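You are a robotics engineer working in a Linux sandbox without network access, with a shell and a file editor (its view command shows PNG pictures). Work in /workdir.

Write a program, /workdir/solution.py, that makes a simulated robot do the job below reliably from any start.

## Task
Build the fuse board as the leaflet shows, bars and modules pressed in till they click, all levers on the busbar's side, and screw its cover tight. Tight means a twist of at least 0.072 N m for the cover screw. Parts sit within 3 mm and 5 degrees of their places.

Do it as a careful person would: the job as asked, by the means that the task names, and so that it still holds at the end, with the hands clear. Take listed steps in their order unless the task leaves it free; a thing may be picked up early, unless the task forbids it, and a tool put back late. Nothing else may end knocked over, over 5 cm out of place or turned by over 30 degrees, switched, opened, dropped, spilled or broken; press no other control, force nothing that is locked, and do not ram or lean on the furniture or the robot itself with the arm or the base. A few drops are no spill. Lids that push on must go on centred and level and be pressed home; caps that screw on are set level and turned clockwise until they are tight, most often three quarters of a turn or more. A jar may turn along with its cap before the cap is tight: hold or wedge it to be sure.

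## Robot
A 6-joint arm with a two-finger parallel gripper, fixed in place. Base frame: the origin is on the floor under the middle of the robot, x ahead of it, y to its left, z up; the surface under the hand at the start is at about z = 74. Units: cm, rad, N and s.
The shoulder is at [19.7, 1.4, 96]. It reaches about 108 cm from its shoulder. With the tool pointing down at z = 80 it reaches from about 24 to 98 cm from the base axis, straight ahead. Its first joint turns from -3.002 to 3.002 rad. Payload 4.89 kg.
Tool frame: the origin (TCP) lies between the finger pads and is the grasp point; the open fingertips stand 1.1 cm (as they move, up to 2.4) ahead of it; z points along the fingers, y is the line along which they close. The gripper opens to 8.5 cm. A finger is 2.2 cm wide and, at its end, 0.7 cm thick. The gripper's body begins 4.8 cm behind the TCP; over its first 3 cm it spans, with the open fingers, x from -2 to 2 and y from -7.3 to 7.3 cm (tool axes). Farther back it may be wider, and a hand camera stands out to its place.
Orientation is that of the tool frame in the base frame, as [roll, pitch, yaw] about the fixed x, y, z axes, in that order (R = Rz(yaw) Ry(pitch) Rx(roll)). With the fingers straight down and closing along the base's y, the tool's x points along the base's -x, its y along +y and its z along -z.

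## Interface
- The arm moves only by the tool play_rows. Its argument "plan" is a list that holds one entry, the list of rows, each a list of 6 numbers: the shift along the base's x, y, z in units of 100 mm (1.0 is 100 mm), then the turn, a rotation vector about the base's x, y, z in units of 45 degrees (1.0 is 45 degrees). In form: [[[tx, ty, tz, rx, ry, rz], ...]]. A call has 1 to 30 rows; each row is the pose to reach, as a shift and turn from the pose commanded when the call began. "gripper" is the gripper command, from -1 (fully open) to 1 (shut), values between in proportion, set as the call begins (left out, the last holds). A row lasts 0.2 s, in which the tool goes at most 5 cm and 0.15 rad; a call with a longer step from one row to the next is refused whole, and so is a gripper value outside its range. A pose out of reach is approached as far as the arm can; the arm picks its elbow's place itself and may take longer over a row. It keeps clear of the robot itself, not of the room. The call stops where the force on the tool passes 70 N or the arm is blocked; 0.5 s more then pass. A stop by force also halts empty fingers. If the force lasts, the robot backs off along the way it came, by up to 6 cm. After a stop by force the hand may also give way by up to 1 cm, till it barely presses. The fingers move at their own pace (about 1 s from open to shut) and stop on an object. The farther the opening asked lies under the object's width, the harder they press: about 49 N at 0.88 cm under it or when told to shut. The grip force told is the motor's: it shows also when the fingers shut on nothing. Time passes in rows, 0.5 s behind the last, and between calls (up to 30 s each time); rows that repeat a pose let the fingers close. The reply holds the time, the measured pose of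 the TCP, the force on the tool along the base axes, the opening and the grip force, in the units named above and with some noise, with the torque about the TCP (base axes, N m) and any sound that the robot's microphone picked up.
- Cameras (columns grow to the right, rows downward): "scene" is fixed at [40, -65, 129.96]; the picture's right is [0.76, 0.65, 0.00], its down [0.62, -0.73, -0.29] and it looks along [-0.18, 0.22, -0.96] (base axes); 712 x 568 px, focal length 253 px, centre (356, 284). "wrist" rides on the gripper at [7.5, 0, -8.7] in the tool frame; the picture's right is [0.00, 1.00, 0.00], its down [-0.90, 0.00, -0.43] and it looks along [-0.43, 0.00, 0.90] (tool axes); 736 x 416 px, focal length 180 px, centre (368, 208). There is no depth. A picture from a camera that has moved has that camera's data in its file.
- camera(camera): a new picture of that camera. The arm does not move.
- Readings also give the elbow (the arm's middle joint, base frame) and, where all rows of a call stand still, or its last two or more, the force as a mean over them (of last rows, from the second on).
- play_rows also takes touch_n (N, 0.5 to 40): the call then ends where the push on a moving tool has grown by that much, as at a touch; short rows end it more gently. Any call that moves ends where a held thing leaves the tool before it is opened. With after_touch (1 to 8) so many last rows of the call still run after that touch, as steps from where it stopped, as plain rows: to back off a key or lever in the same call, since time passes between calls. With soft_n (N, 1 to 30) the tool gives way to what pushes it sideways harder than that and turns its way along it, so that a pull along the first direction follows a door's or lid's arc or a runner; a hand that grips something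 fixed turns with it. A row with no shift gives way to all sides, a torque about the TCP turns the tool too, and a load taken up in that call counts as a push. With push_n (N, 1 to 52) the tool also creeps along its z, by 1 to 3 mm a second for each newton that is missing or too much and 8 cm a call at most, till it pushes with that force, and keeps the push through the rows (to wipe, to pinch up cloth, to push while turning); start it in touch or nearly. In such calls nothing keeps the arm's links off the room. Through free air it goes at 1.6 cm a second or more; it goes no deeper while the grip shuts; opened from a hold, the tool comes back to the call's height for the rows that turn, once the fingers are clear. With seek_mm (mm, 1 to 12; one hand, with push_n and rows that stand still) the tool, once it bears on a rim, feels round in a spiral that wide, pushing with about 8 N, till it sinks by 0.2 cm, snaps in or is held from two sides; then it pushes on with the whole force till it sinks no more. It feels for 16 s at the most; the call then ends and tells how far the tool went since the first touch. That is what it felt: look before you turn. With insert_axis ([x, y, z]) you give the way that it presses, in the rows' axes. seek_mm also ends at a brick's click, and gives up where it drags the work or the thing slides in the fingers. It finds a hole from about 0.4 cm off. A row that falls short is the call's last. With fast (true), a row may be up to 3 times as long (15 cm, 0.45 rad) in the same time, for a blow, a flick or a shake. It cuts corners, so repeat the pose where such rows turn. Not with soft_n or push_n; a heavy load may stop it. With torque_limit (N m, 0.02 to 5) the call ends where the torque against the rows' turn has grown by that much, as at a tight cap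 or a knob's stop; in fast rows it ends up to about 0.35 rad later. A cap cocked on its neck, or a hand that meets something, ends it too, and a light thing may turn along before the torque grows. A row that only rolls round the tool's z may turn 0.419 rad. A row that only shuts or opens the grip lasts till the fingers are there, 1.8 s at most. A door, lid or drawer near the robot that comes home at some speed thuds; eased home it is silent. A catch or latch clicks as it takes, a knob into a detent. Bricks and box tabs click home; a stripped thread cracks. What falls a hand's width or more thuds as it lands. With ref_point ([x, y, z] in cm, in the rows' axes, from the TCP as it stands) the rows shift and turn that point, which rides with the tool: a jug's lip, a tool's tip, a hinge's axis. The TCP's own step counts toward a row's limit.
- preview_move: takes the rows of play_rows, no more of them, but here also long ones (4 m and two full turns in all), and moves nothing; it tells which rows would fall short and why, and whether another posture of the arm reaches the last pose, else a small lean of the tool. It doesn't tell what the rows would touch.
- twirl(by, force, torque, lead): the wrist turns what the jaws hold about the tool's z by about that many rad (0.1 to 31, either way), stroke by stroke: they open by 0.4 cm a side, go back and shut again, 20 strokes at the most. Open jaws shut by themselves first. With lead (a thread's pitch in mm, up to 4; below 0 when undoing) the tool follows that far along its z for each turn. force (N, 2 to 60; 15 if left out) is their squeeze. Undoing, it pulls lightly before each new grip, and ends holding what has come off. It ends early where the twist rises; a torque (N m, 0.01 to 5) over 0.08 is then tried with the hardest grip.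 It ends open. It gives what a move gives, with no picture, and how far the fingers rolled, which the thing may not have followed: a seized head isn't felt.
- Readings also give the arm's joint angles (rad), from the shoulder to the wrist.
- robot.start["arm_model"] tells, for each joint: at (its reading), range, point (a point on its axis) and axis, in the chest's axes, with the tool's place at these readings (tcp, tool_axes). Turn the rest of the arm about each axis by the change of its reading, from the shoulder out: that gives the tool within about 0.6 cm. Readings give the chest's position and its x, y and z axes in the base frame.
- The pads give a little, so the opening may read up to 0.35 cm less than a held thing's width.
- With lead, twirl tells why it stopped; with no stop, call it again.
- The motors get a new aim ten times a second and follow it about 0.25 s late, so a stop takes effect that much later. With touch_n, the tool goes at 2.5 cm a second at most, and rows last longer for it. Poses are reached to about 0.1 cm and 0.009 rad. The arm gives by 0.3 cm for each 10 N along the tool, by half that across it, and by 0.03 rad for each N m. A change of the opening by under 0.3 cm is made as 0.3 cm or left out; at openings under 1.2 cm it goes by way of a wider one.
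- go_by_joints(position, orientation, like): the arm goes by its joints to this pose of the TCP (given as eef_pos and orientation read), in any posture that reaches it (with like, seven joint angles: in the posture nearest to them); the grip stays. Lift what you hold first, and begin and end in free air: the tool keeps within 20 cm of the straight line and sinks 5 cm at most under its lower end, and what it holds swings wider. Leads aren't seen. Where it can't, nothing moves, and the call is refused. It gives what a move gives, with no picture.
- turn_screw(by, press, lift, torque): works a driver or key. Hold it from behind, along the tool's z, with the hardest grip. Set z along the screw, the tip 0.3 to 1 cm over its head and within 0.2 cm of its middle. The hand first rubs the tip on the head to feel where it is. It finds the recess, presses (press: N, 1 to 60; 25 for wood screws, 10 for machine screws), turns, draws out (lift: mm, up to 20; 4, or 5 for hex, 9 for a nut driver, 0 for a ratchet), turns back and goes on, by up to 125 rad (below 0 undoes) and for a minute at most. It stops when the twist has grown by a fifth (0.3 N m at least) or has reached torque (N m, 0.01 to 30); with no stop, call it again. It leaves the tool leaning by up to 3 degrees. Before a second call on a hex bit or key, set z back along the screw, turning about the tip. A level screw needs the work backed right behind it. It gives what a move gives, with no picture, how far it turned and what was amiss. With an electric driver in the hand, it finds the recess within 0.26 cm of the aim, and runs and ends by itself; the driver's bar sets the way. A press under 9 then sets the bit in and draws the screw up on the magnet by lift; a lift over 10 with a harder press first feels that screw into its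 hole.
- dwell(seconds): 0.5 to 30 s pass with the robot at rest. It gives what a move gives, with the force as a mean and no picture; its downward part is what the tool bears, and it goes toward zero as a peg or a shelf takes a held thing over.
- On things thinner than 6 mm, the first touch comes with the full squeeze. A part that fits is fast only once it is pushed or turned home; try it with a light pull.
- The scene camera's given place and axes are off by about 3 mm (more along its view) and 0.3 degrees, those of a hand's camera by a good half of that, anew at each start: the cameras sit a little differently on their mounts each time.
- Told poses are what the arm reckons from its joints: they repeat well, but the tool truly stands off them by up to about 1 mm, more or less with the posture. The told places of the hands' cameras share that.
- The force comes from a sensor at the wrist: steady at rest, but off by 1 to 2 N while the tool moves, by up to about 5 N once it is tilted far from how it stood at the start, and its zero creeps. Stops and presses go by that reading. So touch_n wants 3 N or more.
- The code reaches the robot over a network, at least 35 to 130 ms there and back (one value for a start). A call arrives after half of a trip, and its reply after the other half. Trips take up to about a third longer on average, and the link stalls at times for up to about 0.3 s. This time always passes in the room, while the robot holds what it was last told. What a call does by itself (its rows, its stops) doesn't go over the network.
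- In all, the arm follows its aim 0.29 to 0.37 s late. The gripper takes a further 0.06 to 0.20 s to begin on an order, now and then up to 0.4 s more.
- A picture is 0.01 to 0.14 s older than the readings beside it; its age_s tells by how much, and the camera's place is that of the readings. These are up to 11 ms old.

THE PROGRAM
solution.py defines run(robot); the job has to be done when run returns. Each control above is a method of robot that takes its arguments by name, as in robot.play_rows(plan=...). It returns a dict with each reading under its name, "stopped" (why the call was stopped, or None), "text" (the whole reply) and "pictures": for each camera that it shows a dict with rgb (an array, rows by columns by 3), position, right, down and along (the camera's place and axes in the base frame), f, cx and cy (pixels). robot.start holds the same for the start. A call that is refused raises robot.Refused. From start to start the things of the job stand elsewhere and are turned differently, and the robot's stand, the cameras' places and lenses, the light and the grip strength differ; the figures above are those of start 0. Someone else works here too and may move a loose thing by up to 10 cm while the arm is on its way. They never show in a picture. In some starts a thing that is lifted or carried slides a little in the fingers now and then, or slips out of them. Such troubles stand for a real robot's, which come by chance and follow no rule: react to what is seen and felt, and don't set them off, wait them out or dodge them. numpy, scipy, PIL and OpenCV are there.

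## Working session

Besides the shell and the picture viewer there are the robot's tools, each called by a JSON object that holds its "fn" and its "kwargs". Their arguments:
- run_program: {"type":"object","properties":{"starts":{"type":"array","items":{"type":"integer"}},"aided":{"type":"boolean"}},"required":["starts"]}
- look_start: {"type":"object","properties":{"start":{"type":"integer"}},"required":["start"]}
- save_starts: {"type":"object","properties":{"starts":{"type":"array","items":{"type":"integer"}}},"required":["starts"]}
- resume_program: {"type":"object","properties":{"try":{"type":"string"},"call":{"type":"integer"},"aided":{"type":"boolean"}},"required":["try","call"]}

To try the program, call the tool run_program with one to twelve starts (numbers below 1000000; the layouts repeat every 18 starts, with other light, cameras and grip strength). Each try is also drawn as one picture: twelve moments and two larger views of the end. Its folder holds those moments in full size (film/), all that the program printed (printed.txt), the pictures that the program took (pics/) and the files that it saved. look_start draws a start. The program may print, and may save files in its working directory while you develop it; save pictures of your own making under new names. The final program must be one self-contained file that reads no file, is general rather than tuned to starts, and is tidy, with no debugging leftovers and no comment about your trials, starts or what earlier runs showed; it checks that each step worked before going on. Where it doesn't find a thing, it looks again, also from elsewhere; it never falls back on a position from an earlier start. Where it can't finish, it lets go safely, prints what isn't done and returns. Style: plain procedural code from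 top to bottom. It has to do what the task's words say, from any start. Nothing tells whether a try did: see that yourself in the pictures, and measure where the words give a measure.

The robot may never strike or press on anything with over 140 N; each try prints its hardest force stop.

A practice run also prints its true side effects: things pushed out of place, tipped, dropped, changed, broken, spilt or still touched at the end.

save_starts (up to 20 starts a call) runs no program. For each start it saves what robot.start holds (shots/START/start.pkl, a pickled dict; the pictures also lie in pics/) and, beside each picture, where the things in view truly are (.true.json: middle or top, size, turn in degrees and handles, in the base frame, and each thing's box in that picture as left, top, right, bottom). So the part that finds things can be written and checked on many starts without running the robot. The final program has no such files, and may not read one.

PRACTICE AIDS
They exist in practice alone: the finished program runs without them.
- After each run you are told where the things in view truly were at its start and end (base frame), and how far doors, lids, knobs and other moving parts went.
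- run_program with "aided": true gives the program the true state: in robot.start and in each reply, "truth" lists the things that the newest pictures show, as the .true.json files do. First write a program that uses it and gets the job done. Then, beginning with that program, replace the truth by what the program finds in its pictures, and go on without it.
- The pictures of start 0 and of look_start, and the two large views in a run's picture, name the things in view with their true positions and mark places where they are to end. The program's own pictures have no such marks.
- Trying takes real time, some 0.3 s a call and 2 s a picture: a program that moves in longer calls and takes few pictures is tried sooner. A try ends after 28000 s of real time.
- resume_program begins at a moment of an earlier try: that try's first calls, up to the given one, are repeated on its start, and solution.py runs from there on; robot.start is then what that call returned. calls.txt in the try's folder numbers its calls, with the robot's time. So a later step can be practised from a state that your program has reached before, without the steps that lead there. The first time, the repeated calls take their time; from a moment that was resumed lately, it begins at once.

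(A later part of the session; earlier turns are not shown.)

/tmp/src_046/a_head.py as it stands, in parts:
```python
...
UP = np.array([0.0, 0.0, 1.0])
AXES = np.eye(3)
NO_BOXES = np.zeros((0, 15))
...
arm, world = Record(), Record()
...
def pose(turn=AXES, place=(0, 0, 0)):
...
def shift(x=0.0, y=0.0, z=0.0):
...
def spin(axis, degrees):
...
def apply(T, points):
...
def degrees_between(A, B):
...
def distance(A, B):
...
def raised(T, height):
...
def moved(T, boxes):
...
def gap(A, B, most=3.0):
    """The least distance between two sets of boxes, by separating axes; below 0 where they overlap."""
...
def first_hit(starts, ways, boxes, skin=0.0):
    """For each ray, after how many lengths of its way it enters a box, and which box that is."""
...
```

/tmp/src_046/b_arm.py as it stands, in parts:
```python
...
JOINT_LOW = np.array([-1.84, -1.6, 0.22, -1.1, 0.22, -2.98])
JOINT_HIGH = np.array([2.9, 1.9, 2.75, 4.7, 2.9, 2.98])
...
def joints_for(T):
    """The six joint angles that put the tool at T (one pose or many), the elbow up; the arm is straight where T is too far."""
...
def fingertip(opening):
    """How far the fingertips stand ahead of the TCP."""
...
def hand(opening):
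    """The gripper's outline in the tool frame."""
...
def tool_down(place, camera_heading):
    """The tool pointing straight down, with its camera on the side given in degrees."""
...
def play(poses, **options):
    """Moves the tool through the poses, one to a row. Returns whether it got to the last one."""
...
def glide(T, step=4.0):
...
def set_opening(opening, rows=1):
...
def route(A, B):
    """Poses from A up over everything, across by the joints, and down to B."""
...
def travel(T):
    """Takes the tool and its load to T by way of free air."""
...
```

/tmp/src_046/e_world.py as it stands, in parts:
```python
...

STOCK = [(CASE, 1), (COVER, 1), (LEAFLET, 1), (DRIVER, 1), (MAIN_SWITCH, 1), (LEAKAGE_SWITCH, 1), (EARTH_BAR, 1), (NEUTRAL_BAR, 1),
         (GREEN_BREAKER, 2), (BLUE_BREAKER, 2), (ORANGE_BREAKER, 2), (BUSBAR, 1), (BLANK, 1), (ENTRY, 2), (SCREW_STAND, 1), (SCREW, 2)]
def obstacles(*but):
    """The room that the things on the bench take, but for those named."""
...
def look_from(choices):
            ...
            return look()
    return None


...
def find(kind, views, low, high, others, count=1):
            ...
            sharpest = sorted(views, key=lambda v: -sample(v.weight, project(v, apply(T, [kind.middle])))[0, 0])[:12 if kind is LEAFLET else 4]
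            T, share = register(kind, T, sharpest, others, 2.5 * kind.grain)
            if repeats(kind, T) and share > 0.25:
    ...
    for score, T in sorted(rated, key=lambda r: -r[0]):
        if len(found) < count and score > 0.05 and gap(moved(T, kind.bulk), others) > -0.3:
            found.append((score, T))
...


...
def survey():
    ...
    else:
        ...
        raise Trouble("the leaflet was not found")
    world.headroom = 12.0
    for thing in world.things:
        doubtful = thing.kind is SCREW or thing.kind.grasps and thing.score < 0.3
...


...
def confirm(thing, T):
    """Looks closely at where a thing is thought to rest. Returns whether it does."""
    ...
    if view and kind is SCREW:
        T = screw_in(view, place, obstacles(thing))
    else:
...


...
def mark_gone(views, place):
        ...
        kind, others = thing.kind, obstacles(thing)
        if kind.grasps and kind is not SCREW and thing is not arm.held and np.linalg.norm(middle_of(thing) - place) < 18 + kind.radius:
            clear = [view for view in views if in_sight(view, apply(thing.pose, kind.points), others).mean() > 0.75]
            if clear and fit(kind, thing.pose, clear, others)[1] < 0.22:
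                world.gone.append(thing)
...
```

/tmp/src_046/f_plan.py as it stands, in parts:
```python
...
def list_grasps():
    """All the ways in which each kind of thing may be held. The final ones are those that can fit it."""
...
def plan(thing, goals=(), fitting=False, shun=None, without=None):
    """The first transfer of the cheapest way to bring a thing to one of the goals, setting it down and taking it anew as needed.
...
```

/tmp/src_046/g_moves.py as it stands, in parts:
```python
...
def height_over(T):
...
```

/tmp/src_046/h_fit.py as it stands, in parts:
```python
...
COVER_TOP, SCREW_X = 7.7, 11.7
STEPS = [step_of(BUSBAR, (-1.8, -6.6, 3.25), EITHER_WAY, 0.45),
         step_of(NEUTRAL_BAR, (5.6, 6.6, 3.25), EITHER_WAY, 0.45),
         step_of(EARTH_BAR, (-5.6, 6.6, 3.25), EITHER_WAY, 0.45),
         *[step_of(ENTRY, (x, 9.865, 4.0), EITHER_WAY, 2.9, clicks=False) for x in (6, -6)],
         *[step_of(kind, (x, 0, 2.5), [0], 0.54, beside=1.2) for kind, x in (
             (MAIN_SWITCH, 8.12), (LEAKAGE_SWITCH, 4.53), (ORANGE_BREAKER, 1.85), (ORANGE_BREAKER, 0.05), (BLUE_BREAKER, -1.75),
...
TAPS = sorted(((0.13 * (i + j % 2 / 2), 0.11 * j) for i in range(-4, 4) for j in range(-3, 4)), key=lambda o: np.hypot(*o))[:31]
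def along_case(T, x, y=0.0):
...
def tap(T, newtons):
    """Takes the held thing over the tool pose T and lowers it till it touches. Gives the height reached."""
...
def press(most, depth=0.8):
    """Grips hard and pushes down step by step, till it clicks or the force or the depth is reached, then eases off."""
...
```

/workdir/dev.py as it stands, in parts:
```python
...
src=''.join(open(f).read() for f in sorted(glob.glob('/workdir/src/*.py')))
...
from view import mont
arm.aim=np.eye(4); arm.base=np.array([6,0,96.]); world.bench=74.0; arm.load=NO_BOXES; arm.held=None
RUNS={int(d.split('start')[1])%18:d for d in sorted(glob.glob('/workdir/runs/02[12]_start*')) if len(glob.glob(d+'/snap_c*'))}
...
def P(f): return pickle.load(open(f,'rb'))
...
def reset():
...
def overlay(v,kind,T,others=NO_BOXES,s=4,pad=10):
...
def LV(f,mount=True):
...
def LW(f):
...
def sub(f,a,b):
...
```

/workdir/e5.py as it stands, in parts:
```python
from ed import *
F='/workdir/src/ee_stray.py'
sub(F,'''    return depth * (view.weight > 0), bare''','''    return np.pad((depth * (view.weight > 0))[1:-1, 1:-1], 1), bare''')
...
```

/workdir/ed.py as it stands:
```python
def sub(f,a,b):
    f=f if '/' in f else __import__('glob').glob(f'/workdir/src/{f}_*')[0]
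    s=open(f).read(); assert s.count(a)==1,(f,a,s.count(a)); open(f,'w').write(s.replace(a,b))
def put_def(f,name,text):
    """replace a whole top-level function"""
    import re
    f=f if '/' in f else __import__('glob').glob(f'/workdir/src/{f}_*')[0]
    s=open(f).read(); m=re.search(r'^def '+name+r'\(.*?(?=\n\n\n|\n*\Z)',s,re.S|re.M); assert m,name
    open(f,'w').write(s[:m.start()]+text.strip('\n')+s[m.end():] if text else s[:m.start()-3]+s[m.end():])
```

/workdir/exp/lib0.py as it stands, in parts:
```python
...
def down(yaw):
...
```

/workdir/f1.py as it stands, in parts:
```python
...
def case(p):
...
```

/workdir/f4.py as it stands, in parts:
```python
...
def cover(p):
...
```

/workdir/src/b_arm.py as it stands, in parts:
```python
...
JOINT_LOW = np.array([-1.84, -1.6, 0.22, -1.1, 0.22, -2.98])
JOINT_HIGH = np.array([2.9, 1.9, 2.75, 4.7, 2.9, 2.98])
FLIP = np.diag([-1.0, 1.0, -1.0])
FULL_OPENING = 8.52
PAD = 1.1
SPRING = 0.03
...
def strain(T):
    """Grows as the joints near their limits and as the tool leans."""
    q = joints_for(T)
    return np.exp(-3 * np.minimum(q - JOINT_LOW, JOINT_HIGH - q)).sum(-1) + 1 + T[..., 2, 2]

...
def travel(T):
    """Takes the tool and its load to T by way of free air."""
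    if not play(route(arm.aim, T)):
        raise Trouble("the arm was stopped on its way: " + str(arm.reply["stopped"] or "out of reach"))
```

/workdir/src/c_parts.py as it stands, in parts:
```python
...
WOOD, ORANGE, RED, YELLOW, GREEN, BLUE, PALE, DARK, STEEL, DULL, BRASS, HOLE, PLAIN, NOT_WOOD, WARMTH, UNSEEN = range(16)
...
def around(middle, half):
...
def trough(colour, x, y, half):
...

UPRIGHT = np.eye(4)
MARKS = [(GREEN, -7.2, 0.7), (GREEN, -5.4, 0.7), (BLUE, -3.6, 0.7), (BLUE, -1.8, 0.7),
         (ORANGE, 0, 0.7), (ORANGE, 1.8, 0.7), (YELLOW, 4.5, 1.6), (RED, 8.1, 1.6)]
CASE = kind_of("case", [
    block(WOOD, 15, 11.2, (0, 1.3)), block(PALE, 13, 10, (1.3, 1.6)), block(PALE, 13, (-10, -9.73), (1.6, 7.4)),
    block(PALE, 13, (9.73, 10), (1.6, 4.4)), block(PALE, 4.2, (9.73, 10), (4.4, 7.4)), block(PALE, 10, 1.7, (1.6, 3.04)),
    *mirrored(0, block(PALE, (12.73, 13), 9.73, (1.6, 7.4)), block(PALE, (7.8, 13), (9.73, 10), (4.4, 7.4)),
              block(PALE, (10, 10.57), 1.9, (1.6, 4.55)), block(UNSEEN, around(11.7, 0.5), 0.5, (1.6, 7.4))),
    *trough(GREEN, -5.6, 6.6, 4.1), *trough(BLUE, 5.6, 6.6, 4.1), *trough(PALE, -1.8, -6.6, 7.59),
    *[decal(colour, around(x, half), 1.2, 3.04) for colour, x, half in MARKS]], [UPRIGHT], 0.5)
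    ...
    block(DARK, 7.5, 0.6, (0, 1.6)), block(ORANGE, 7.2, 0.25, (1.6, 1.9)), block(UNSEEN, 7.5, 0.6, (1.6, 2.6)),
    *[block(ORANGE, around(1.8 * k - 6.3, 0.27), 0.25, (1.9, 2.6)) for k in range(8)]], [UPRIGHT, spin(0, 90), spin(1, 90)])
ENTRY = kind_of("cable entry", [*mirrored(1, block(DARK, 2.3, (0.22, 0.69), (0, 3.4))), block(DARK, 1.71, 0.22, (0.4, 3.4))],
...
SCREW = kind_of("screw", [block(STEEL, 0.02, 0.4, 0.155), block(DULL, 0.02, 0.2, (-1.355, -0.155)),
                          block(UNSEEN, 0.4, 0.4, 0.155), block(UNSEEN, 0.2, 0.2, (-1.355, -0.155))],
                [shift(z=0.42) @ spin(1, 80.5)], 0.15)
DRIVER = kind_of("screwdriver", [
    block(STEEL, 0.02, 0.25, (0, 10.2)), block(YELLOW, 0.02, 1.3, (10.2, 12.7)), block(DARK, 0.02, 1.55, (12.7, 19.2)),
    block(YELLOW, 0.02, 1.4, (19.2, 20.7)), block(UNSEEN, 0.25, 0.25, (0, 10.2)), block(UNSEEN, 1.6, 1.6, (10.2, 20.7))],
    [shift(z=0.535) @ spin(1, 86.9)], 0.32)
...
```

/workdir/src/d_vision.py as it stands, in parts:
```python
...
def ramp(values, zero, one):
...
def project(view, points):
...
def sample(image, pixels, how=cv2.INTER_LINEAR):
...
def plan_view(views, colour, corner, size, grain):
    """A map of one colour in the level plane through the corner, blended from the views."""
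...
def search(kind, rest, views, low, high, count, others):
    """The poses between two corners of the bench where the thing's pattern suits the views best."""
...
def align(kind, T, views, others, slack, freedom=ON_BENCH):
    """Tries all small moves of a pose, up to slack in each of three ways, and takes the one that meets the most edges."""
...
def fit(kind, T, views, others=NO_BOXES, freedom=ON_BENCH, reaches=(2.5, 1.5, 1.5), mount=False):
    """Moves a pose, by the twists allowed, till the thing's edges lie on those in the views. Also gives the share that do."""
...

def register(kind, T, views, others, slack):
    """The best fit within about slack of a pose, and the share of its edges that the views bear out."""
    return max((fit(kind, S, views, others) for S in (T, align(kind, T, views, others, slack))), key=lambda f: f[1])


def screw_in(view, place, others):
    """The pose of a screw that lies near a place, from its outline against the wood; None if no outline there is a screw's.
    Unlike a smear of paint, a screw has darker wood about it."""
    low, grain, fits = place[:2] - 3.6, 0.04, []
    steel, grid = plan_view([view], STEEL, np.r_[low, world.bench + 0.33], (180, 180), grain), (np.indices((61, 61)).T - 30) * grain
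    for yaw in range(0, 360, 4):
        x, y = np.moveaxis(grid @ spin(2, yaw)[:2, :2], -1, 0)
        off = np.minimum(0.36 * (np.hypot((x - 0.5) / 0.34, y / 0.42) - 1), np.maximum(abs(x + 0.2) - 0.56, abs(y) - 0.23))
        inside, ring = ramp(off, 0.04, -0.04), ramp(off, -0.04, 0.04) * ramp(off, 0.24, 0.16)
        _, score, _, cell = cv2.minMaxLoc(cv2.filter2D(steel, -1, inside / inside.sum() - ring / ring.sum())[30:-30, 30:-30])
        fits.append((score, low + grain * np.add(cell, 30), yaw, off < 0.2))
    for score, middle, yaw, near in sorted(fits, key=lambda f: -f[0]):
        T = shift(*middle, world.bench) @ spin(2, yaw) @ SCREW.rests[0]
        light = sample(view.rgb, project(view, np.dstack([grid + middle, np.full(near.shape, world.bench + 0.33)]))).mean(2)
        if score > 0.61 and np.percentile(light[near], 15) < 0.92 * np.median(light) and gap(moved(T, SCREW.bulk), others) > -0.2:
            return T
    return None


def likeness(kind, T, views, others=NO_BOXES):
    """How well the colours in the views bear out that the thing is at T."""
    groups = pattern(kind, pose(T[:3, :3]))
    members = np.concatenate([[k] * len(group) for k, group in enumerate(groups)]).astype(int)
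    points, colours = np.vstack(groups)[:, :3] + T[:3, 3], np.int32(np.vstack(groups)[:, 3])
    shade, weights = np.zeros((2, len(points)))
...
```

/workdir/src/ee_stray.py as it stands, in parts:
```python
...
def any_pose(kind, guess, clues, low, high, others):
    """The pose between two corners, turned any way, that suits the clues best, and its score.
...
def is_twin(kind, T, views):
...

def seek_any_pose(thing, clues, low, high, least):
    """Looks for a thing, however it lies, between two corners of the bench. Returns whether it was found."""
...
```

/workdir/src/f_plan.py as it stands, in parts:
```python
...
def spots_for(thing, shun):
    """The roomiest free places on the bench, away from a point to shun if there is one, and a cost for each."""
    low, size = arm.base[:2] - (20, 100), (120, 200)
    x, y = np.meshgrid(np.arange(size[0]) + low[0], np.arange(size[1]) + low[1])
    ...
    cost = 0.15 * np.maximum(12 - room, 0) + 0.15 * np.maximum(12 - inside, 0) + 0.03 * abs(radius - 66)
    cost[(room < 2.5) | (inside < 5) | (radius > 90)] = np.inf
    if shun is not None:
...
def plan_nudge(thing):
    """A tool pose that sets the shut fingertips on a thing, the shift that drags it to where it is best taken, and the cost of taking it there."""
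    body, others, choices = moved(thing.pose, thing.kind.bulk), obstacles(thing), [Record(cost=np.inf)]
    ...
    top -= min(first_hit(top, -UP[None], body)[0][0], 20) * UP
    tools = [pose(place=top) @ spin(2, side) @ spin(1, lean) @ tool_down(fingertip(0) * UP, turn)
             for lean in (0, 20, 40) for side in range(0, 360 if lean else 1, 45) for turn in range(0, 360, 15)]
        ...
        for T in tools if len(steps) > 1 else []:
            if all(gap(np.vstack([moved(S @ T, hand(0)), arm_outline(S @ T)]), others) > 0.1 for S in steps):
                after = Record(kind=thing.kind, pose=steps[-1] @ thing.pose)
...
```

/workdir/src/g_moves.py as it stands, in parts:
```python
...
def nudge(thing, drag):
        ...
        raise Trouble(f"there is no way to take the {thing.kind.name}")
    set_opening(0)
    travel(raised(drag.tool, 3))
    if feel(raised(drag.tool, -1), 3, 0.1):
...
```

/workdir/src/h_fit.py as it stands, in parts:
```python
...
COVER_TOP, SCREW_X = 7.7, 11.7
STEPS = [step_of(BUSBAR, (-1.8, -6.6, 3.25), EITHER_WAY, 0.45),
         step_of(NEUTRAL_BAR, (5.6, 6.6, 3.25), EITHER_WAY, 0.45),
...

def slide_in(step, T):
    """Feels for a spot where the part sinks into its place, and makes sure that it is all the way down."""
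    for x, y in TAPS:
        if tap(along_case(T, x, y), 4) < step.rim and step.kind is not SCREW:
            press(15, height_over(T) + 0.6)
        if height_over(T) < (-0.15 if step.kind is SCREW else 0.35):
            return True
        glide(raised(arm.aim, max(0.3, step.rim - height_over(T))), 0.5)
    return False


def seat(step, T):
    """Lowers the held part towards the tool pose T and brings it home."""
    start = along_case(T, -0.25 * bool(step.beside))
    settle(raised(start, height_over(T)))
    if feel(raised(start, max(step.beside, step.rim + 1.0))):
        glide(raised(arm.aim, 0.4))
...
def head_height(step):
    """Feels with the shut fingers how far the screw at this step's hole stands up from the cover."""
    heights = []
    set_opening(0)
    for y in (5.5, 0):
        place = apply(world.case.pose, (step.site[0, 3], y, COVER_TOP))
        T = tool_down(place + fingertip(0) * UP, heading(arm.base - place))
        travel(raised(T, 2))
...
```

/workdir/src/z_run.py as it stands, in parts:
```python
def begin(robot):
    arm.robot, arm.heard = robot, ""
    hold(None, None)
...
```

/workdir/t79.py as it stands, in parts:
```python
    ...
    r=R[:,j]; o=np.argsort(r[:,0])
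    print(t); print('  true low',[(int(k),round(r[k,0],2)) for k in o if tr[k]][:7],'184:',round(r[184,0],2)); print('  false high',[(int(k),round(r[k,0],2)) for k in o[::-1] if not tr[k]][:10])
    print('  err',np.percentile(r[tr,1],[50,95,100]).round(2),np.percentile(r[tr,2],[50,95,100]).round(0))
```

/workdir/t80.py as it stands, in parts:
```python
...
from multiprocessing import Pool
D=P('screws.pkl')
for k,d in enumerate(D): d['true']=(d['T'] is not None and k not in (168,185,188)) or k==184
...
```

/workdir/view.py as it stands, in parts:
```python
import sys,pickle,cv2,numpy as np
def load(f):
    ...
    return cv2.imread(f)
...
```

View /workdir/v/o.png

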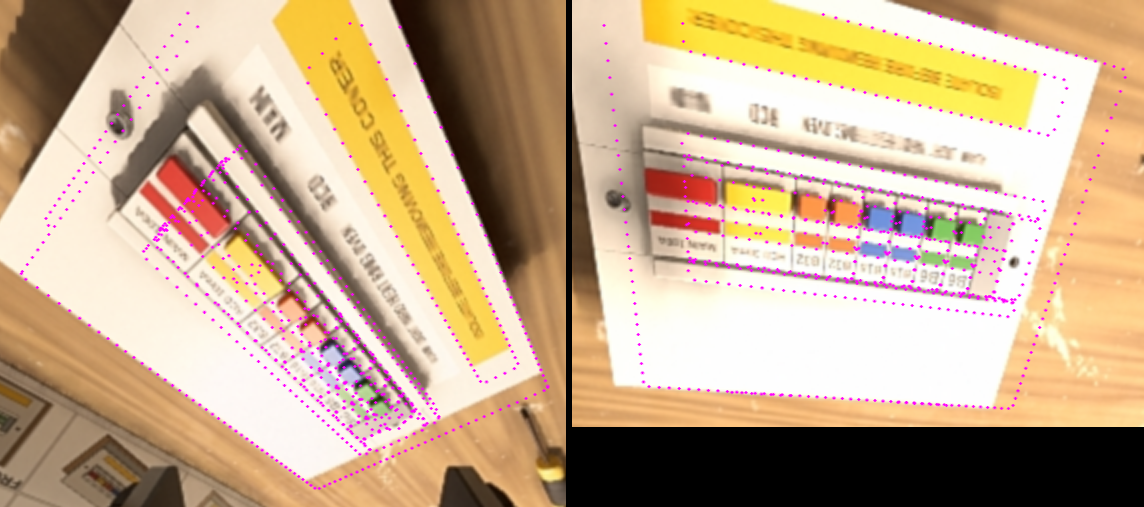

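```bash
cd /workdir && python - <<'E'
from ed import *
put_def('d','register','''
def register(kind, T, views, others, slack):
    """The best fit within about slack of a pose, and the share of its edges that the views bear out.
    The case fits nearly as well one module's width off, so it is tried along its length too."""
    T, share = max((fit(kind, S, views, others) for S in (T, align(kind, T, views, others, slack))), key=lambda f: f[1])
    for x in (-MODULE, MODULE) * (kind.name == "case"):
        while (other := fit(kind, T @ shift(x), views, others))[1] > share + 0.01:
            T, share = other
    return T, share
''')
sub('c',"UPRIGHT = np.eye(4)\n","UPRIGHT, MODULE = np.eye(4), 1.8\n")
sub('c',"around(1.8 * k - 6.3, 0.27)","around(MODULE * (k - 3.5), 0.27)")
sub('c',"trough(PALE, -1.8, -6.6, 7.59)","trough(PALE, -1.8, -6.42, 7.59)")
sub('h',"(-1.8, -6.6, 3.25)","(-1.8, -6.42, 3.25)")
put_def('d','screw_in','''
def screw_in(view, place, others):
    """The pose of a screw that lies near a place, from its outline against the wood; None if no outline there is a screw's.
    Unlike a smear of paint, a screw has dull parts."""
    low, grain, fits = place[:2] - 3.6, 0.04, []
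    steel, dull = (plan_view([view], colour, np.r_[low, world.bench + 0.33], (180, 180), grain) for colour in (STEEL, DULL))

    def mean(image, weights):
        return cv2.filter2D(image, -1, weights / weights.sum())[30:-30, 30:-30]

    for yaw in range(0, 360, 4):
        x, y = np.moveaxis((np.indices((61, 61)).T - 30) * grain @ spin(2, yaw)[:2, :2], -1, 0)
        head, shank = 0.36 * (np.hypot((x - 0.5) / 0.34, y / 0.42) - 1), np.maximum(abs(x + 0.2) - 0.56, abs(y) - 0.23)
        off = np.minimum(head, shank)
        inside = np.minimum(mean(steel, ramp(head, 0.04, -0.04)), mean(steel, ramp(shank, 0.04, -0.04) * (x < 0.1)))
        ring = mean(0.7 * steel + 0.3 * dull, ramp(off, -0.04, 0.04) * ramp(off, 0.24, 0.16))
        _, score, _, cell = cv2.minMaxLoc((inside - ring) * ramp(mean(dull, ramp(off, 0.1, 0)), 0.1, 0.3))
        fits.append((score, low + grain * np.add(cell, 30), yaw))
    for score, middle, yaw in sorted(fits, key=lambda f: -f[0]):
        clear = np.isinf(first_hit(np.r_[middle, world.bench], UP[None], others[others[:, 2] < world.bench + 8], 0.5)[0][0])
        if score > 0.48 and clear and cv2.pointPolygonTest(world.outline, tuple(middle), False) > 0:
            return shift(*middle, world.bench) @ spin(2, yaw) @ SCREW.rests[0]
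    return None
''')
W='/workdir/src/e_world.py'
sub(W,"gap(moved(T, kind.bulk), others) > -0.3:","gap(moved(T, kind.bulk), others) > (0 if kind is SCREW else -0.3):")
E
cat > t86.py <<'E'
from dev import *
import dev
from multiprocessing import Pool
D=P('screws.pkl')
S=src[src.index('def screw_in'):src.index('def likeness')].replace("return shift(*middle, world.bench) @ spin(2, yaw) @ SCREW.rests[0]","return score,shift(*middle, world.bench) @ spin(2, yaw) @ SCREW.rests[0]").replace("score > 0.48","score > 0.2").replace("return None","return 0,None")
exec(S,dev.__dict__)
def one(k):
    d=D[k]; reset(); LW(d['state']); world.tints=P(d['f'])['tints']; v=LV(d['f'])
    oth=np.vstack([NO_BOXES]+[moved(T,DRIVER.bulk) for n,T in v.d['things'] if n=='screwdriver'])
    s,T=dev.screw_in(v,d['place'],oth)
    return (s,)+((distance(T,d['T']),degrees_between(T,d['T'])) if d['T'] is not None and T is not None else (0,0))
with Pool(2) as p: r=np.array(p.map(one,range(len(D))))
tr=np.array([(d['T'] is not None and k not in (168,185,188)) or k==184 for k,d in enumerate(D)]); o=np.argsort(r[:,0])
print('  true low',[(int(k),round(float(r[k,0]),2)) for k in o if tr[k]][:8]); print('  false high',[(int(k),round(float(r[k,0]),2)) for k in o[::-1] if not tr[k]][:14])
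print('  err',np.percentile(r[tr,1],[50,95,100]).round(2),np.percentile(r[tr,2],[50,95,100]).round(0),[int(k) for k in np.flatnonzero(tr&((r[:,1]>.15)|(r[:,2]>8)))])
E
OMP_NUM_THREADS=1 python t86.py
```

```text
  true low [(184, 0.51), (35, 0.65), (87, 0.66), (229, 0.67), (131, 0.67), (140, 0.68), (144, 0.69), (107, 0.69)]
  false high [(38, 0.62), (188, 0.6), (186, 0.57), (80, 0.43), (204, 0.41), (37, 0.4), (44, 0.33), (65, 0.31), (89, 0.31), (24, 0.31), (25, 0.31), (45, 0.31), (145, 0.3), (221, 0.29)]
  err [0.03 0.07 0.73] [ 0.  4. 12.] [35]
```

```bash
cd /workdir && cat > t87.py <<'E'
from dev import *
D=P('screws.pkl'); ims=[]
for k in (35,140,131,184,38):
    d=D[k]; reset(); LW(d['state']); world.tints=P(d['f'])['tints']; v=LV(d['f'])
    T=screw_in(v,d['place'],NO_BOXES)
    for S in (d['T'],T):
        ims.append(cv2.resize(overlay(v,SCREW,S,s=6,pad=12),(170,170)) if S is not None else np.zeros((170,170,3),np.uint8))
mont(ims[::2]+ims[1::2],5)
E
python t87.py
```

```text
(no output)
```

View /workdir/v/o.png

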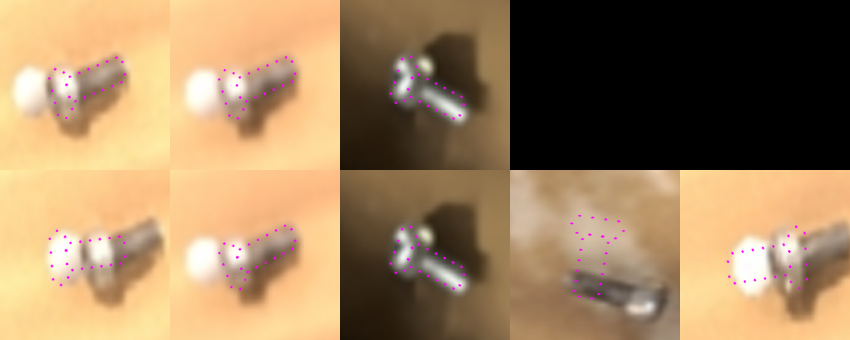

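```bash
cd /workdir && cat > t80.py <<'E'
from dev import *
from multiprocessing import Pool
D=P('screws.pkl')
for k,d in enumerate(D): d['true']=(d['T'] is not None and k not in (168,185,188)) or k==184
D[184]['T']=shift(69.39,-30.55,74.42)@spin(2,45)@pose(SCREW.rests[0][:3,:3])
def one(k):
    d=D[k]; reset(); LW(d['state']); world.tints=P(d['f'])['tints']; v=LV(d['f'])
    low,grain=d['place'][:2]-3.6,0.04
    steel,dull=(plan_view([v], c, np.r_[low, world.bench + 0.33], (180, 180), grain) for c in (STEEL,DULL))
    g=(np.indices((180,180)).T)*grain+low
    rgb=sample(v.rgb,project(v,np.dstack([g,np.full((180,180),world.bench+0.33)])))
    return dict(steel=steel,dull=dull,rgb=rgb,low=low,true=d['true'],T=d['T'],outline=world.outline)
with Pool(2) as p: M=p.map(one,range(len(D)))
pickle.dump(M,open('screwmaps2.pkl','wb'))
E
OMP_NUM_THREADS=1 python t80.py; cat > t81.py <<'E'
from dev import *
from multiprocessing import Pool
M=P('screwmaps2.pkl')
grain=0.04; grid=(np.indices((61, 61)).T - 30) * grain
F=["I-R+0*ID","(I-R)*0.7+0.3*(ID-RD)","(I-R)*0.5+0.5*(ID-RD)","I-0.5*R-0.5*RD+0.3*(ID-1)","I-0.5*R-0.5*RD+0.5*(SD-1)","np.minimum(H,0.5*S+0.5*SD)-0.5*R-0.5*RD","np.minimum(H,0.3*S+0.7*SD)-0.7*R-0.3*RD","0.4*H+0.3*S+0.3*SD-0.6*R-0.4*RD"]
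SKIP=(168,185,188,186,189,190,198,199,196,191,38)
def one(k):
    m=M[k]; steel,dull=m['steel'],m['dull']; fits=[[] for _ in F]
    for yaw in range(0,360,6):
        x, y = np.moveaxis(grid @ spin(2, yaw)[:2, :2], -1, 0)
        h,s=0.36 * (np.hypot((x - 0.5) / 0.34, y / 0.42) - 1), np.maximum(abs(x + 0.2) - 0.56, abs(y) - 0.23)
        off=np.minimum(h,s)
        head,shank,ring,ins=ramp(h,0.04,-0.04),ramp(s,0.04,-0.04)*(x<0.1),ramp(off, -0.04, 0.04) * ramp(off, 0.24, 0.16),ramp(off,0.04,-0.04)
        f=lambda im,w: cv2.filter2D(im,-1,w/w.sum())[30:-30,30:-30]
        H,S,I,R,RD,ID,SD=f(steel,head),f(steel,shank),f(steel,ins),f(steel,ring),f(dull,ring),f(dull,ins),f(dull,shank)
        for n,e in enumerate(F):
            tot=eval(e); j,i=np.unravel_index(tot.argmax(),tot.shape); fits[n].append((tot[j,i],yaw,i,j,ID[j,i]))
    out=[]
    for f in fits:
        s,yaw,i,j,ID=max(f); mid=m['low']+grain*np.array([i+30,j+30]); T=shift(*mid,74)@spin(2,yaw)@SCREW.rests[0]
        out.append((s*(cv2.pointPolygonTest(m['outline'],tuple(mid),True)>0),ID,*((distance(T,m['T']),degrees_between(T,m['T'])) if m['T'] is not None else (0,0))))
    return out
with Pool(2) as p: RR=np.array(p.map(one,range(len(M))))
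tr=np.array([m['true'] for m in M]); np.set_printoptions(precision=2,suppress=True,linewidth=200)
for n,e in enumerate(F):
    r=RR[:,n]; o=np.argsort(r[:,0]); print(e,' 184:',r[184],' min ID',np.sort(r[tr,1])[:3])
    print('  true low',[(int(k),round(float(r[k,0]),2)) for k in o if tr[k]][:5],'false high',[(int(k),round(float(r[k,0]),2),round(float(r[k,1]),2)) for k in o[::-1] if not tr[k] and k not in SKIP][:6])
    print('  err',np.percentile(r[tr,2],[50,95]).round(2),[(int(k),r[k,2].round(2).item(),int(r[k,3])) for k in np.flatnonzero(tr&((r[:,2]>.15)|(r[:,3]>10)))])
E
OMP_NUM_THREADS=1 python t81.py
```

```text
I-R+0*ID  184: [ 0.49  0.    2.5  21.  ]  min ID [0.   0.28 0.43]
  true low [(184, 0.49), (131, 0.64), (35, 0.69), (87, 0.69), (140, 0.7)] false high [(104, 0.63, 0.01), (6, 0.62, 0.02), (119, 0.62, 0.02), (66, 0.62, 0.01), (205, 0.6, 0.05), (80, 0.59, 0.7)]
  err [0.02 0.04] [(184, 2.5, 20)]
(I-R)*0.7+0.3*(ID-RD)  184: [0.43 0.83 0.15 3.  ]  min ID [0.34 0.45 0.53]
  true low [(184, 0.43), (131, 0.47), (159, 0.59), (76, 0.63), (107, 0.64)] false high [(80, 0.59, 0.7), (37, 0.57, 0.72), (45, 0.48, 0.53), (204, 0.48, 0.71), (145, 0.48, 0.53), (24, 0.48, 0.51)]
  err [0.02 0.05] [(131, 1.2, 156)]
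(I-R)*0.5+0.5*(ID-RD)  184: [0.43 0.85 0.09 3.  ]  min ID [0.36 0.45 0.53]
  true low [(131, 0.42), (184, 0.43), (159, 0.5), (76, 0.56), (182, 0.57)] false high [(80, 0.58, 0.7), (37, 0.57, 0.72), (45, 0.48, 0.53), (204, 0.48, 0.71), (145, 0.48, 0.53), (26, 0.47, 0.5)]
  err [0.02 0.06] [(131, 1.23, 156)]
I-0.5*R-0.5*RD+0.3*(ID-1)  184: [0.45 0.85 0.09 3.  ]  min ID [0.32 0.45 0.53]
  true low [(184, 0.45), (131, 0.49), (87, 0.58), (110, 0.58), (159, 0.59)] false high [(80, 0.5, 0.7), (37, 0.49, 0.72), (6, 0.42, 0.02), (104, 0.41, 0.01), (219, 0.41, 0.0), (119, 0.4, 0.02)]
  err [0.02 0.05] []
I-0.5*R-0.5*RD+0.5*(SD-1)  184: [0.48 0.85 0.09 3.  ]  min ID [0.32 0.43 0.52]
  true low [(131, 0.41), (184, 0.48), (182, 0.55), (87, 0.55), (159, 0.57)] false high [(80, 0.34, 0.57), (204, 0.33, 0.61), (37, 0.31, 0.58), (6, 0.23, 0.02), (104, 0.22, 0.01), (205, 0.21, 0.05)]
  err [0.02 0.07] []
np.minimum(H,0.5*S+0.5*SD)-0.5*R-0.5*RD  184: [0.49 0.84 0.13 3.  ]  min ID [0.35 0.43 0.51]
  true low [(131, 0.47), (184, 0.49), (182, 0.57), (159, 0.58), (150, 0.63)] false high [(80, 0.43, 0.64), (204, 0.41, 0.69), (37, 0.4, 0.64), (104, 0.34, 0.01), (119, 0.34, 0.01), (6, 0.33, 0.01)]
  err [0.04 0.1 ] [(131, 1.31, 156)]
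np.minimum(H,0.3*S+0.7*SD)-0.7*R-0.3*RD  184: [0.47 0.83 0.15 3.  ]  min ID [0.34 0.43 0.5 ]
  true low [(131, 0.35), (184, 0.47), (182, 0.5), (159, 0.51), (150, 0.55)] false high [(80, 0.42, 0.64), (204, 0.41, 0.69), (37, 0.4, 0.64), (65, 0.31, 0.43), (45, 0.31, 0.44), (44, 0.3, 0.35)]
  err [0.04 0.1 ] [(131, 1.4, 156), (182, 0.17, 1)]
0.4*H+0.3*S+0.3*SD-0.6*R-0.4*RD  184: [ 0.49  0.3   1.67 93.  ]  min ID [0.3  0.32 0.43]
  true low [(184, 0.49), (131, 0.52), (182, 0.65), (159, 0.65), (150, 0.68)] false high [(80, 0.52, 0.7), (37, 0.5, 0.72), (104, 0.45, 0.01), (6, 0.45, 0.02), (204, 0.45, 0.69), (119, 0.45, 0.02)]
  err [0.02 0.06] [(184, 1.67, 92)]
```

```bash
cd /workdir && python - <<'E'
from ed import *
put_def('d','screw_in','''
def screw_in(view, place, others):
    """The pose of a screw that lies near a place, from its outline against the wood; None if no outline there is a screw's.
    Unlike a smear of paint, a screw has a dull shank."""
    low, grain, fits = place[:2] - 3.6, 0.04, []
    steel, dull = (plan_view([view], colour, np.r_[low, world.bench + 0.33], (180, 180), grain) for colour in (STEEL, DULL))
    for yaw in range(0, 360, 4):
        x, y = np.moveaxis((np.indices((61, 61)).T - 30) * grain @ spin(2, yaw)[:2, :2], -1, 0)
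        off = np.minimum(0.36 * (np.hypot((x - 0.5) / 0.34, y / 0.42) - 1), np.maximum(abs(x + 0.2) - 0.56, abs(y) - 0.23))
        inside = ramp(off, 0.04, -0.04)
        inside, shank, ring = (part / part.sum() for part in (inside, inside * (x < 0.1), (1 - inside) * ramp(off, 0.24, 0.16)))
        scores = cv2.filter2D(steel, -1, inside - ring / 2) + cv2.filter2D(dull, -1, (shank - ring) / 2)
        _, score, _, cell = cv2.minMaxLoc(scores[30:-30, 30:-30])
        fits.append((score, low + grain * np.add(cell, 30), yaw))
    for score, middle, yaw in sorted(fits, key=lambda f: -f[0]):
        clear = np.isinf(first_hit(np.r_[middle, world.bench], UP[None], others[others[:, 2] < world.bench + 8], 0.5)[0][0])
        if score > 0.88 and clear and cv2.pointPolygonTest(world.outline, tuple(middle), False) > 0:
            return shift(*middle, world.bench) @ spin(2, yaw) @ SCREW.rests[0]
    return None
''')
W='/workdir/src/e_world.py'; S='/workdir/src/ee_stray.py'
put_def(S,'seek_any_pose','''
def take_as_found(thing, T):
    """Notes that a thing lies at T, more exactly where that is one of its rests. A screw on the open bench is only
    believed if it stands on its head or a close look bears it out."""
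    kind, height = thing.kind, apply(T, thing.kind.middle)[2] - world.bench
    rests = [rest for rest in kind.rests if abs(height - apply(rest, kind.middle)[2]) < 0.5]
    if any(kind is SCREW or np.allclose(abs(T[2, :3]), abs(rest[2, :3]), atol=0.14) for rest in rests) and confirm(thing, T):
        return True
    if kind is SCREW and T[2, 2] > -0.9 and gap(moved(T, kind.bulk), obstacles(thing)) > 0.6:
        return False
    thing.pose = T
    return True


def seek_any_pose(thing, clues, low, high, least):
    """Looks for a thing, however it lies, between two corners of the bench. Returns whether it was found."""
    kind, others = thing.kind, obstacles(thing)
    for _ in range(4):
        T, score = any_pose(kind, thing.pose, clues, np.r_[low, world.bench], np.r_[high, world.bench + 12], others)
        if score <= least:
            break
        if not is_twin(kind, T, [clue.view for clue in clues]) and take_as_found(thing, T):
            return True
        others = np.vstack([others, moved(T, kind.bulk)])
    return False
''')
# paint-free spots
sub(W,"    world.headroom = 12.0\n","    world.headroom, world.smears = 12.0, plan_view(world.views, STEEL, np.r_[arm.base[:2] + MAP_CORNER, world.bench], MAP_SIZE, 1.0)\n")
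sub(W,"STOCK = [(CASE","MAP_CORNER, MAP_SIZE = (-20, -100), (120, 200)\nSTOCK = [(CASE")
sub('f',"low, size = arm.base[:2] - (20, 100), (120, 200)","low, size = arm.base[:2] + MAP_CORNER, MAP_SIZE")
sub('f',"    cost[(room < 2.5) |","    cost += (thing.kind is SCREW) * np.minimum(30 * cv2.blur(world.smears, (5, 5)), 2)\n    cost[(room < 2.5) |")
sub('f','''and a cost for each."""
    low, size''','''and a cost for each. A screw is best seen on clean wood."""
    low, size''')
# reach
sub('b',"4.7, 2.9, 2.98])","4.7, 2.45, 2.98])")
sub('b','''    """Grows as the joints near their limits and as the tool leans."""
    q = joints_for(T)
    return np.exp(-3 * np.minimum(q - JOINT_LOW, JOINT_HIGH - q)).sum(-1) + 1 + T[..., 2, 2]''',
'''    """Grows as the joints near their limits or a posture at which the arm has fallen short, and as the tool leans."""
    q = joints_for(T)
    barred = sum(abs(q - posture).max(-1) < 0.4 for posture in arm.barred)
    return np.exp(-3 * np.minimum(q - JOINT_LOW, JOINT_HIGH - q)).sum(-1) + 5 * barred + 1 + T[..., 2, 2]''')
sub('b','''    if not play(route(arm.aim, T)):
''','''    if not play(route(arm.aim, T)):
        arm.barred += [joints_for(T)]
''')
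sub('z','arm.robot, arm.heard = robot, ""','arm.robot, arm.heard, arm.barred = robot, "", []')
sub(W,"if kind.grasps and kind is not SCREW and thing","if kind.grasps and kind not in (SCREW, DRIVER) and thing")
E
sed -i 's/^arm.aim=np.eye(4); arm.base/arm.barred=[]; world.smears=np.zeros((200,120),np.float32); arm.aim=np.eye(4); arm.base/' dev.py
sed -i 's/score > 0.48","score > 0.2/score > 0.88","score > 0.2/' t86.py; OMP_NUM_THREADS=1 python t86.py; ls t7[01]*.py t6*.py | head -20; grep -l "plan(" t*.py | head -20
```

```text
  true low [(131, 0.92), (184, 0.98), (87, 1.06), (182, 1.06), (159, 1.07), (15, 1.08), (150, 1.08), (229, 1.09)]
  false high [(188, 1.02), (38, 1.02), (186, 0.97), (80, 0.84), (204, 0.83), (37, 0.81), (6, 0.73), (104, 0.72), (138, 0.72), (119, 0.72), (205, 0.71), (193, 0.71), (66, 0.71), (219, 0.71)]
  err [0.   0.06 0.08] [0. 4. 4.] []
t6.py
t60.py
t61.py
t62.py
t63.py
t64.py
t65.py
t66.py
t67.py
t68.py
t69.py
t70.py
t71.py
t12.py
t75.py
```

```bash
cd /workdir && python - <<'E'
from ed import *
W='/workdir/src/e_world.py'
sub(W,"if kind.grasps and kind not in (SCREW, DRIVER) and thing","if kind.grasps and kind is not SCREW and thing")
sub(W,"if clear and fit(kind, thing.pose, clear, others)[1] < 0.22:","if clear and fit(kind, thing.pose, clear, others)[1] < (0.12 if kind is DRIVER else 0.22):")
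E
grep -n -B3 -A2 "force" runs/04[0-6]_*/log.txt | grep -v "^--" | sed 's/  */ /g; s/runs.//; s/.log.txt//' | cut -c1-190 | grep -B2 -A1 "force" | head -70; grep -c head_height runs/04[0-6]_*/log.txt | awk -F: '{s+=$2} END {print s}'
```

```text
046_start120-448-1182 refit case True 0.72 view 211 moved [-0.01 0. ] 0.0 err [-0.06 0.08 -0. ] tyaw 50.0 tilt 0
046_start120-449-1186 tap 0.00 at [-0.01 -0.01 6.6 ] F [-0.8 -1.9 -2.8]
046_start120:450:1193 . [ 65.51 -51.3 83.4 ] F [ 3.8 -3.1 10.1] w 6.8 stopped in row 2: the force on the tool passed its limit at 70 N (the readings are from after the stop); the commanded p
046_start120-451-1193 press False z 9.40
--
046_start122-351- 984 refit case True 0.65 view 167 moved [-0.01 0. ] 0.1 err [-0.09 0.08 -0. ] tyaw 134.0 tilt 0
046_start122-352- 988 touch 0.45 over aim; z 10.08 F [1.5 1.5 1.9]
046_start122:353: 989 . [ 68.86 -47.2 84.89] F [-0.8 -0.3 2.5] w 0.0 stopped in row 1: the force on the tool passed its limit at 108 N (the readings are from after the stop); the commanded p
046_start122-354- 993 touch 0.46 over aim; z 10.09 F [0.8 1.2 1.3]
--
046_start129-526-1656 touch 0.5 over aim; z 10.13 F [ 1.3 -0.4 0.5]
046_start129-527-1660 touch 0.49 over aim; z 10.12 F [ 0.9 -0.4 0.3]
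046_start129:528:1661 . [ 76.68 -38.36 85.64] F [ 1.1 -0.4 -0.7] w 0.0 stopped in row 2: the force on the tool passed its limit at 84 N (the readings are from after the stop); the commanded 
046_start129-529-1662 head_height -0.01
80
```

```bash
cd /workdir && python - <<'E'
from ed import *
sub('b',"FULL_OPENING = 8.52\n","FULL_OPENING, NEARLY_SHUT = 8.52, 0.35\n")
sub('h','''    """Feels with the shut fingers how far the screw at this step's hole stands up from the cover."""
    heights = []
    set_opening(0)
''','''    """Feels with the fingertips how far the screw at this step's hole stands up from the cover."""
    heights = []
    set_opening(NEARLY_SHUT)
''')
sub('h',"place + fingertip(0) * UP","place + fingertip(NEARLY_SHUT) * UP")
sub('g',"    set_opening(0)\n    travel(raised(drag.tool, 3))","    set_opening(NEARLY_SHUT)\n    travel(raised(drag.tool, 3))")
sub('f',"tool_down(fingertip(0) * UP, turn)","tool_down(fingertip(NEARLY_SHUT) * UP, turn)")
sub('f',"moved(S @ T, hand(0))","moved(S @ T, hand(NEARLY_SHUT))")
sub('f',"sets the shut fingertips on a thing","sets the fingertips on a thing")
put_def('h','slide_in','''
def slide_in(step, T):
    """Feels for a spot where the part sinks into its place, and makes sure that it is all the way down."""
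    presses = 0
    set_opening(0, 4)
    for x, y in TAPS:
        if tap(along_case(T, x, y), 4) < step.rim and step.kind is not SCREW:
            press(15, height_over(T) + 0.6)
            presses += 1
        if height_over(T) < (-0.15 if step.kind is SCREW else 0.35):
            return True
        if presses == 5:
            break
        glide(raised(arm.aim, max(0.3, step.rim - height_over(T))), 0.5)
    return False
''')
E
grep -h " seat \(cable\|cover\|screw\)" -B40 runs/046_*/log.txt | awk '/ press /{p++} / tap /{t++} / seat /{print $3,$4,t,p; t=0;p=0} /refit case/{t=0;p=0}' | grep "cable\|cover\|screw" | sort | uniq -c; grep -h "pick screw " runs/046_*/log.txt | sed 's/  */ /g' | cut -d' ' -f3- | head -8
cat > t88.py <<'E'
from dev import *
# plans for screws and others with the tighter wrist limit
import dev
list_grasps()
for hi in (2.9,2.45):
    JOINT_HIGH[4]=hi; out=[]
    for dr in sorted(glob.glob('runs/04[56]_*')):
        st=sorted(glob.glob(dr+'/state_*'))
        if len(st)<16: continue
        reset(); w=LW(st[0]); arm.base=w['base']; n=''
        for step in STEPS[:-2]:
            t=[t for t in world.things if t.kind is step.kind]
            r=t and plan(t[0],[world.case.pose@step.site@spin(2,a) for a in step.turns],True); n+='-' if not r else 'o'
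        LW(st[15])
        for step in STEPS[-2:]:
            for t in [t for t in world.things if t.kind is SCREW]+[t for t in world.things if t.kind is DRIVER][:step is STEPS[-1]]:
                G=[world.case.pose@step.site@spin(2,a) for a in step.turns] if t.kind is SCREW else [world.case.pose @ shift(0, 6.8, COVER_TOP + 3) @ spin(2, turn) for turn in range(0, 360, 15)]
                r=plan(t,G,True); n+=' -' if not r else ' L' if r.last else ' t'
        out.append(dr[-3:]+':'+n)
    print(hi,*out,sep='\n')
E
OMP_NUM_THREADS=1 python t88.py > /tmp/t88.txt; paste <(sed -n '1,/^2.45/p' /tmp/t88.txt) <(sed -n '/^2.45/,$p' /tmp/t88.txt)
```

```text
     18 cable entry 1 1
      1 cable entry 2 2
      1 cable entry 3 3
     10 cover h 1 1
     10 screw h 1 0
      2 screw h 2 0
      1 screw h 4 0
      1 screw h 6 0
screw w 0.88 grip 40.9
screw w 0.88 grip 22.5
screw w 0.88 grip 40.5
screw w 0.88 grip 39.5
screw w 0.88 grip 42.5
pick screw w 0.88 grip 34.7
pick screw w 0.88 grip 34.9
pick screw w 0.88 grip 33.9
2.9	2.45
110:ooooooooooooooo t t t t t	110:ooooooooooooooo t t t t t
114:ooooooooooooooo t t t t L	114:ooooooooooooooo t t t t L
117:ooooooooooooooo L t L t t	117:ooooooooooooooo L t L t t
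120:ooooooooooooooo t t t t L	120:ooooooooooooooo t t t t L
121:ooooooooooooooo t t t t t	121:ooooooooooooooo t t t t t
122:ooooooooooooooo t L t L t	122:ooooooooooooooo t t t t t
123:ooooooooooooooo t L t L t	123:ooooooooooooooo t L t L t
124:ooooooooooooooo t t t t L	124:ooooooooooooooo t t t t L
125:ooooooooooooooo t t t t L	125:ooooooooooooooo t t t t L
127:ooooooooooooooo t t t t t	127:ooooooooooooooo t t t t t
129:ooooooooooooooo t t t t t	129:ooooooooooooooo t t t t t
131:ooooooooooooooo L - L - L	131:ooooooooooooooo L - L - L
133:ooooooooooooooo t t t t t	133:ooooooooooooooo t t t t t
2.45	
```

```bash
cd /workdir && python - <<'E'
from ed import *
sub('h',"    presses = 0\n    set_opening(0, 4)\n    for x, y in TAPS:","    presses = 0\n    if step.kind is not SCREW:\n        set_opening(0, 4)\n    for x, y in TAPS:")
E
cat > t89.py <<'E'
from dev import *
import re
from multiprocessing import Pool
def one(a):
    dr,k=a; st=sorted(glob.glob(dr+'/state_*')); LW(st[k]); c=int(st[k][-8:-4]); out=[]
    L=[l for l in open(dr+'/log.txt') if int(l.split()[0])>c]
    n=int(re.search(r'view (\d+)',[l for l in L if 'refit case' in l][0])[1]); m=int(re.search(r'view (\d+)',[l for l in L if 'album' in l][0])[1])
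    K=world.case.kind
    for ns in ((n,),range(m-3,m+1)):
        vs=[LV(f'{dr}/view_{i:03d}.pkl') for i in ns]; d=vs[0].d; T0,s0=fit(K,d['things'][0][1],vs); oth=moved(d['at'],d['load']); r=''
        for x in (-9,-7,-5.5,-4,-2.7,-1.5,-1,1,1.5,2.7,4,5.5,7,9):
            T,s=register(K,T0@shift(x),vs,oth,0.5 if len(vs)==1 else 1.0)
            r+='o' if distance(T,T0)<0.2 else '.' if s<(0.36 if len(vs)==1 else .25) else f'[{s/s0:.2f}]'
        out.append(f'{s0:.2f} {r}')
    return dr[-3:],k,out
with Pool(2) as p:
    for r in p.map(one,[(glob.glob(f'runs/046_start{n}')[0],k) for n in (121,124) for k in (0,4,9,13,15)]): print(r)
E
time OMP_NUM_THREADS=1 python t89.py
```

```text
('121', 0, ['0.69 [0.56][0.56]oo[0.83][0.82][0.83][0.82][0.82][0.82]oo[0.64][0.63]', '0.69 [0.76][0.76]ooooooooooo[0.77]'])
('121', 4, ['0.55 .ooooo[0.75][0.79]o[0.76][0.75][0.75][0.68][0.68]', '0.63 [0.48]ooooooooo[0.75]ooo'])
('121', 9, ['0.53 ..oo[0.76][0.76][0.85][0.81][0.84][0.79]o[0.84]o.', '0.63 oooooooooooooo'])
('121', 13, ['0.54 oooooooooooo..', '0.64 oooooooooooooo'])
('121', 15, ['0.64 [0.58][0.68][0.68][0.67][0.65]ooooo[0.64][0.59][0.62][0.63]', '0.72 oooooooooooooo'])
('124', 0, ['0.66 [0.66]o[0.88]o[0.86]o[0.85][0.88][0.86][0.82]oooo', '0.66 [0.53][0.79]oooooooo[0.79]ooo'])
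('124', 4, ['0.60 .ooo[0.85][0.78][0.80][0.85]o[0.79]ooo[0.65]', '0.61 [0.53]ooooooooooooo'])
('124', 9, ['0.55 .[0.88]oo[0.88][0.87][0.88][0.92][0.88][0.91][0.91]o..', '0.60 [0.49]o[0.69]ooooooooo[0.78][0.45]'])
('124', 13, ['0.64 [0.58]oooooooo[0.75]oooo', '0.63 [0.53]ooooooooooooo'])
('124', 15, ['0.74 [0.63][0.64][0.69][0.69][0.76]o[0.76]oo[0.62][0.62]o[0.54][0.53]', '0.71 oooooooooooooo'])
real	1m48.779s
user	3m4.559s
sys	0m2.459s
```

```bash
cd /workdir && python - <<'E'
from ed import *
put_def('d','register','''
def register(kind, T, views, others, slack):
    """The best fit within about slack of a pose, and the share of its edges that the views bear out.
    Half of the case's edges still fit after a slide along one of its sides, so such slides are tried too."""
    best = best_of(fit(kind, S, views, others) for S in (T, align(kind, T, views, others, slack)))
    if kind.name == "case" and best[1] > 0.2:
        slides = [best[0] @ shift(*far * way) for way in AXES[:2] for far in np.arange(-10, 10.1, 0.5)]
        best = best_of([best, fit(kind, best_of(fit(kind, S, views[:1], others, reaches=[2]) for S in slides)[0], views, others)])
    return best
''')
sub('d','def register(','''def best_of(fits):
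    return max(fits, key=lambda f: f[1])


def register(''')
sub('c',"UPRIGHT, MODULE = np.eye(4), 1.8\n","UPRIGHT = np.eye(4)\n")
sub('c',"around(MODULE * (k - 3.5), 0.27)","around(1.8 * k - 6.3, 0.27)")
E
sed -i 's/for x in (-9,-7,-5.5,-4,-2.7,-1.5,-1,1,1.5,2.7,4,5.5,7,9):/for x,y in ((0,0),(-8.8,0),(-2.7,0.2),(-1.2,0),(1.8,0),(5.25,-.2),(0,1.2),(0,-2.7),(0.2,6),(1.5,1.5),(-3,2)):/; s/T0@shift(x),vs/T0@shift(x,y),vs/' t89.py; time OMP_NUM_THREADS=1 python t89.py
```

```text
('121', 0, ['0.69 oo[0.82]o[0.82]o[0.75]oo[0.53].', '0.69 oooooooooo.'])
('121', 4, ['0.55 oo[0.79]ooo[0.67][0.79][0.92]..', '0.63 oooooooooo[0.47]'])
('121', 9, ['0.53 ooo[0.85]ooo[0.93][0.94]..', '0.63 oooooooooo[0.49]'])
('121', 13, ['0.54 oooooooo[0.89][0.73].', '0.64 oooooooooo[0.52]'])
('121', 15, ['0.64 ooooooooo[0.62][0.65]', '0.72 oooooooooo[0.76]'])
('124', 0, ['0.66 oo[0.88][0.88][0.88]oo....', '0.66 oooooooooo.'])
('124', 4, ['0.60 oo[0.85]o[0.84]oo....', '0.61 oooooooo[0.71][0.79][0.49]'])
('124', 9, ['0.55 ooo[0.92]ooooo..', '0.60 oooooooo[0.69]o.'])
('124', 13, ['0.64 oooo[0.86]oooo.[0.72]', '0.63 oooooooooo[0.44]'])
('124', 15, ['0.74 oooooooo[0.64][0.68].', '0.71 oooooooooo[0.72]'])
real	2m57.686s
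user	5m0.513s
sys	0m0.897s
```

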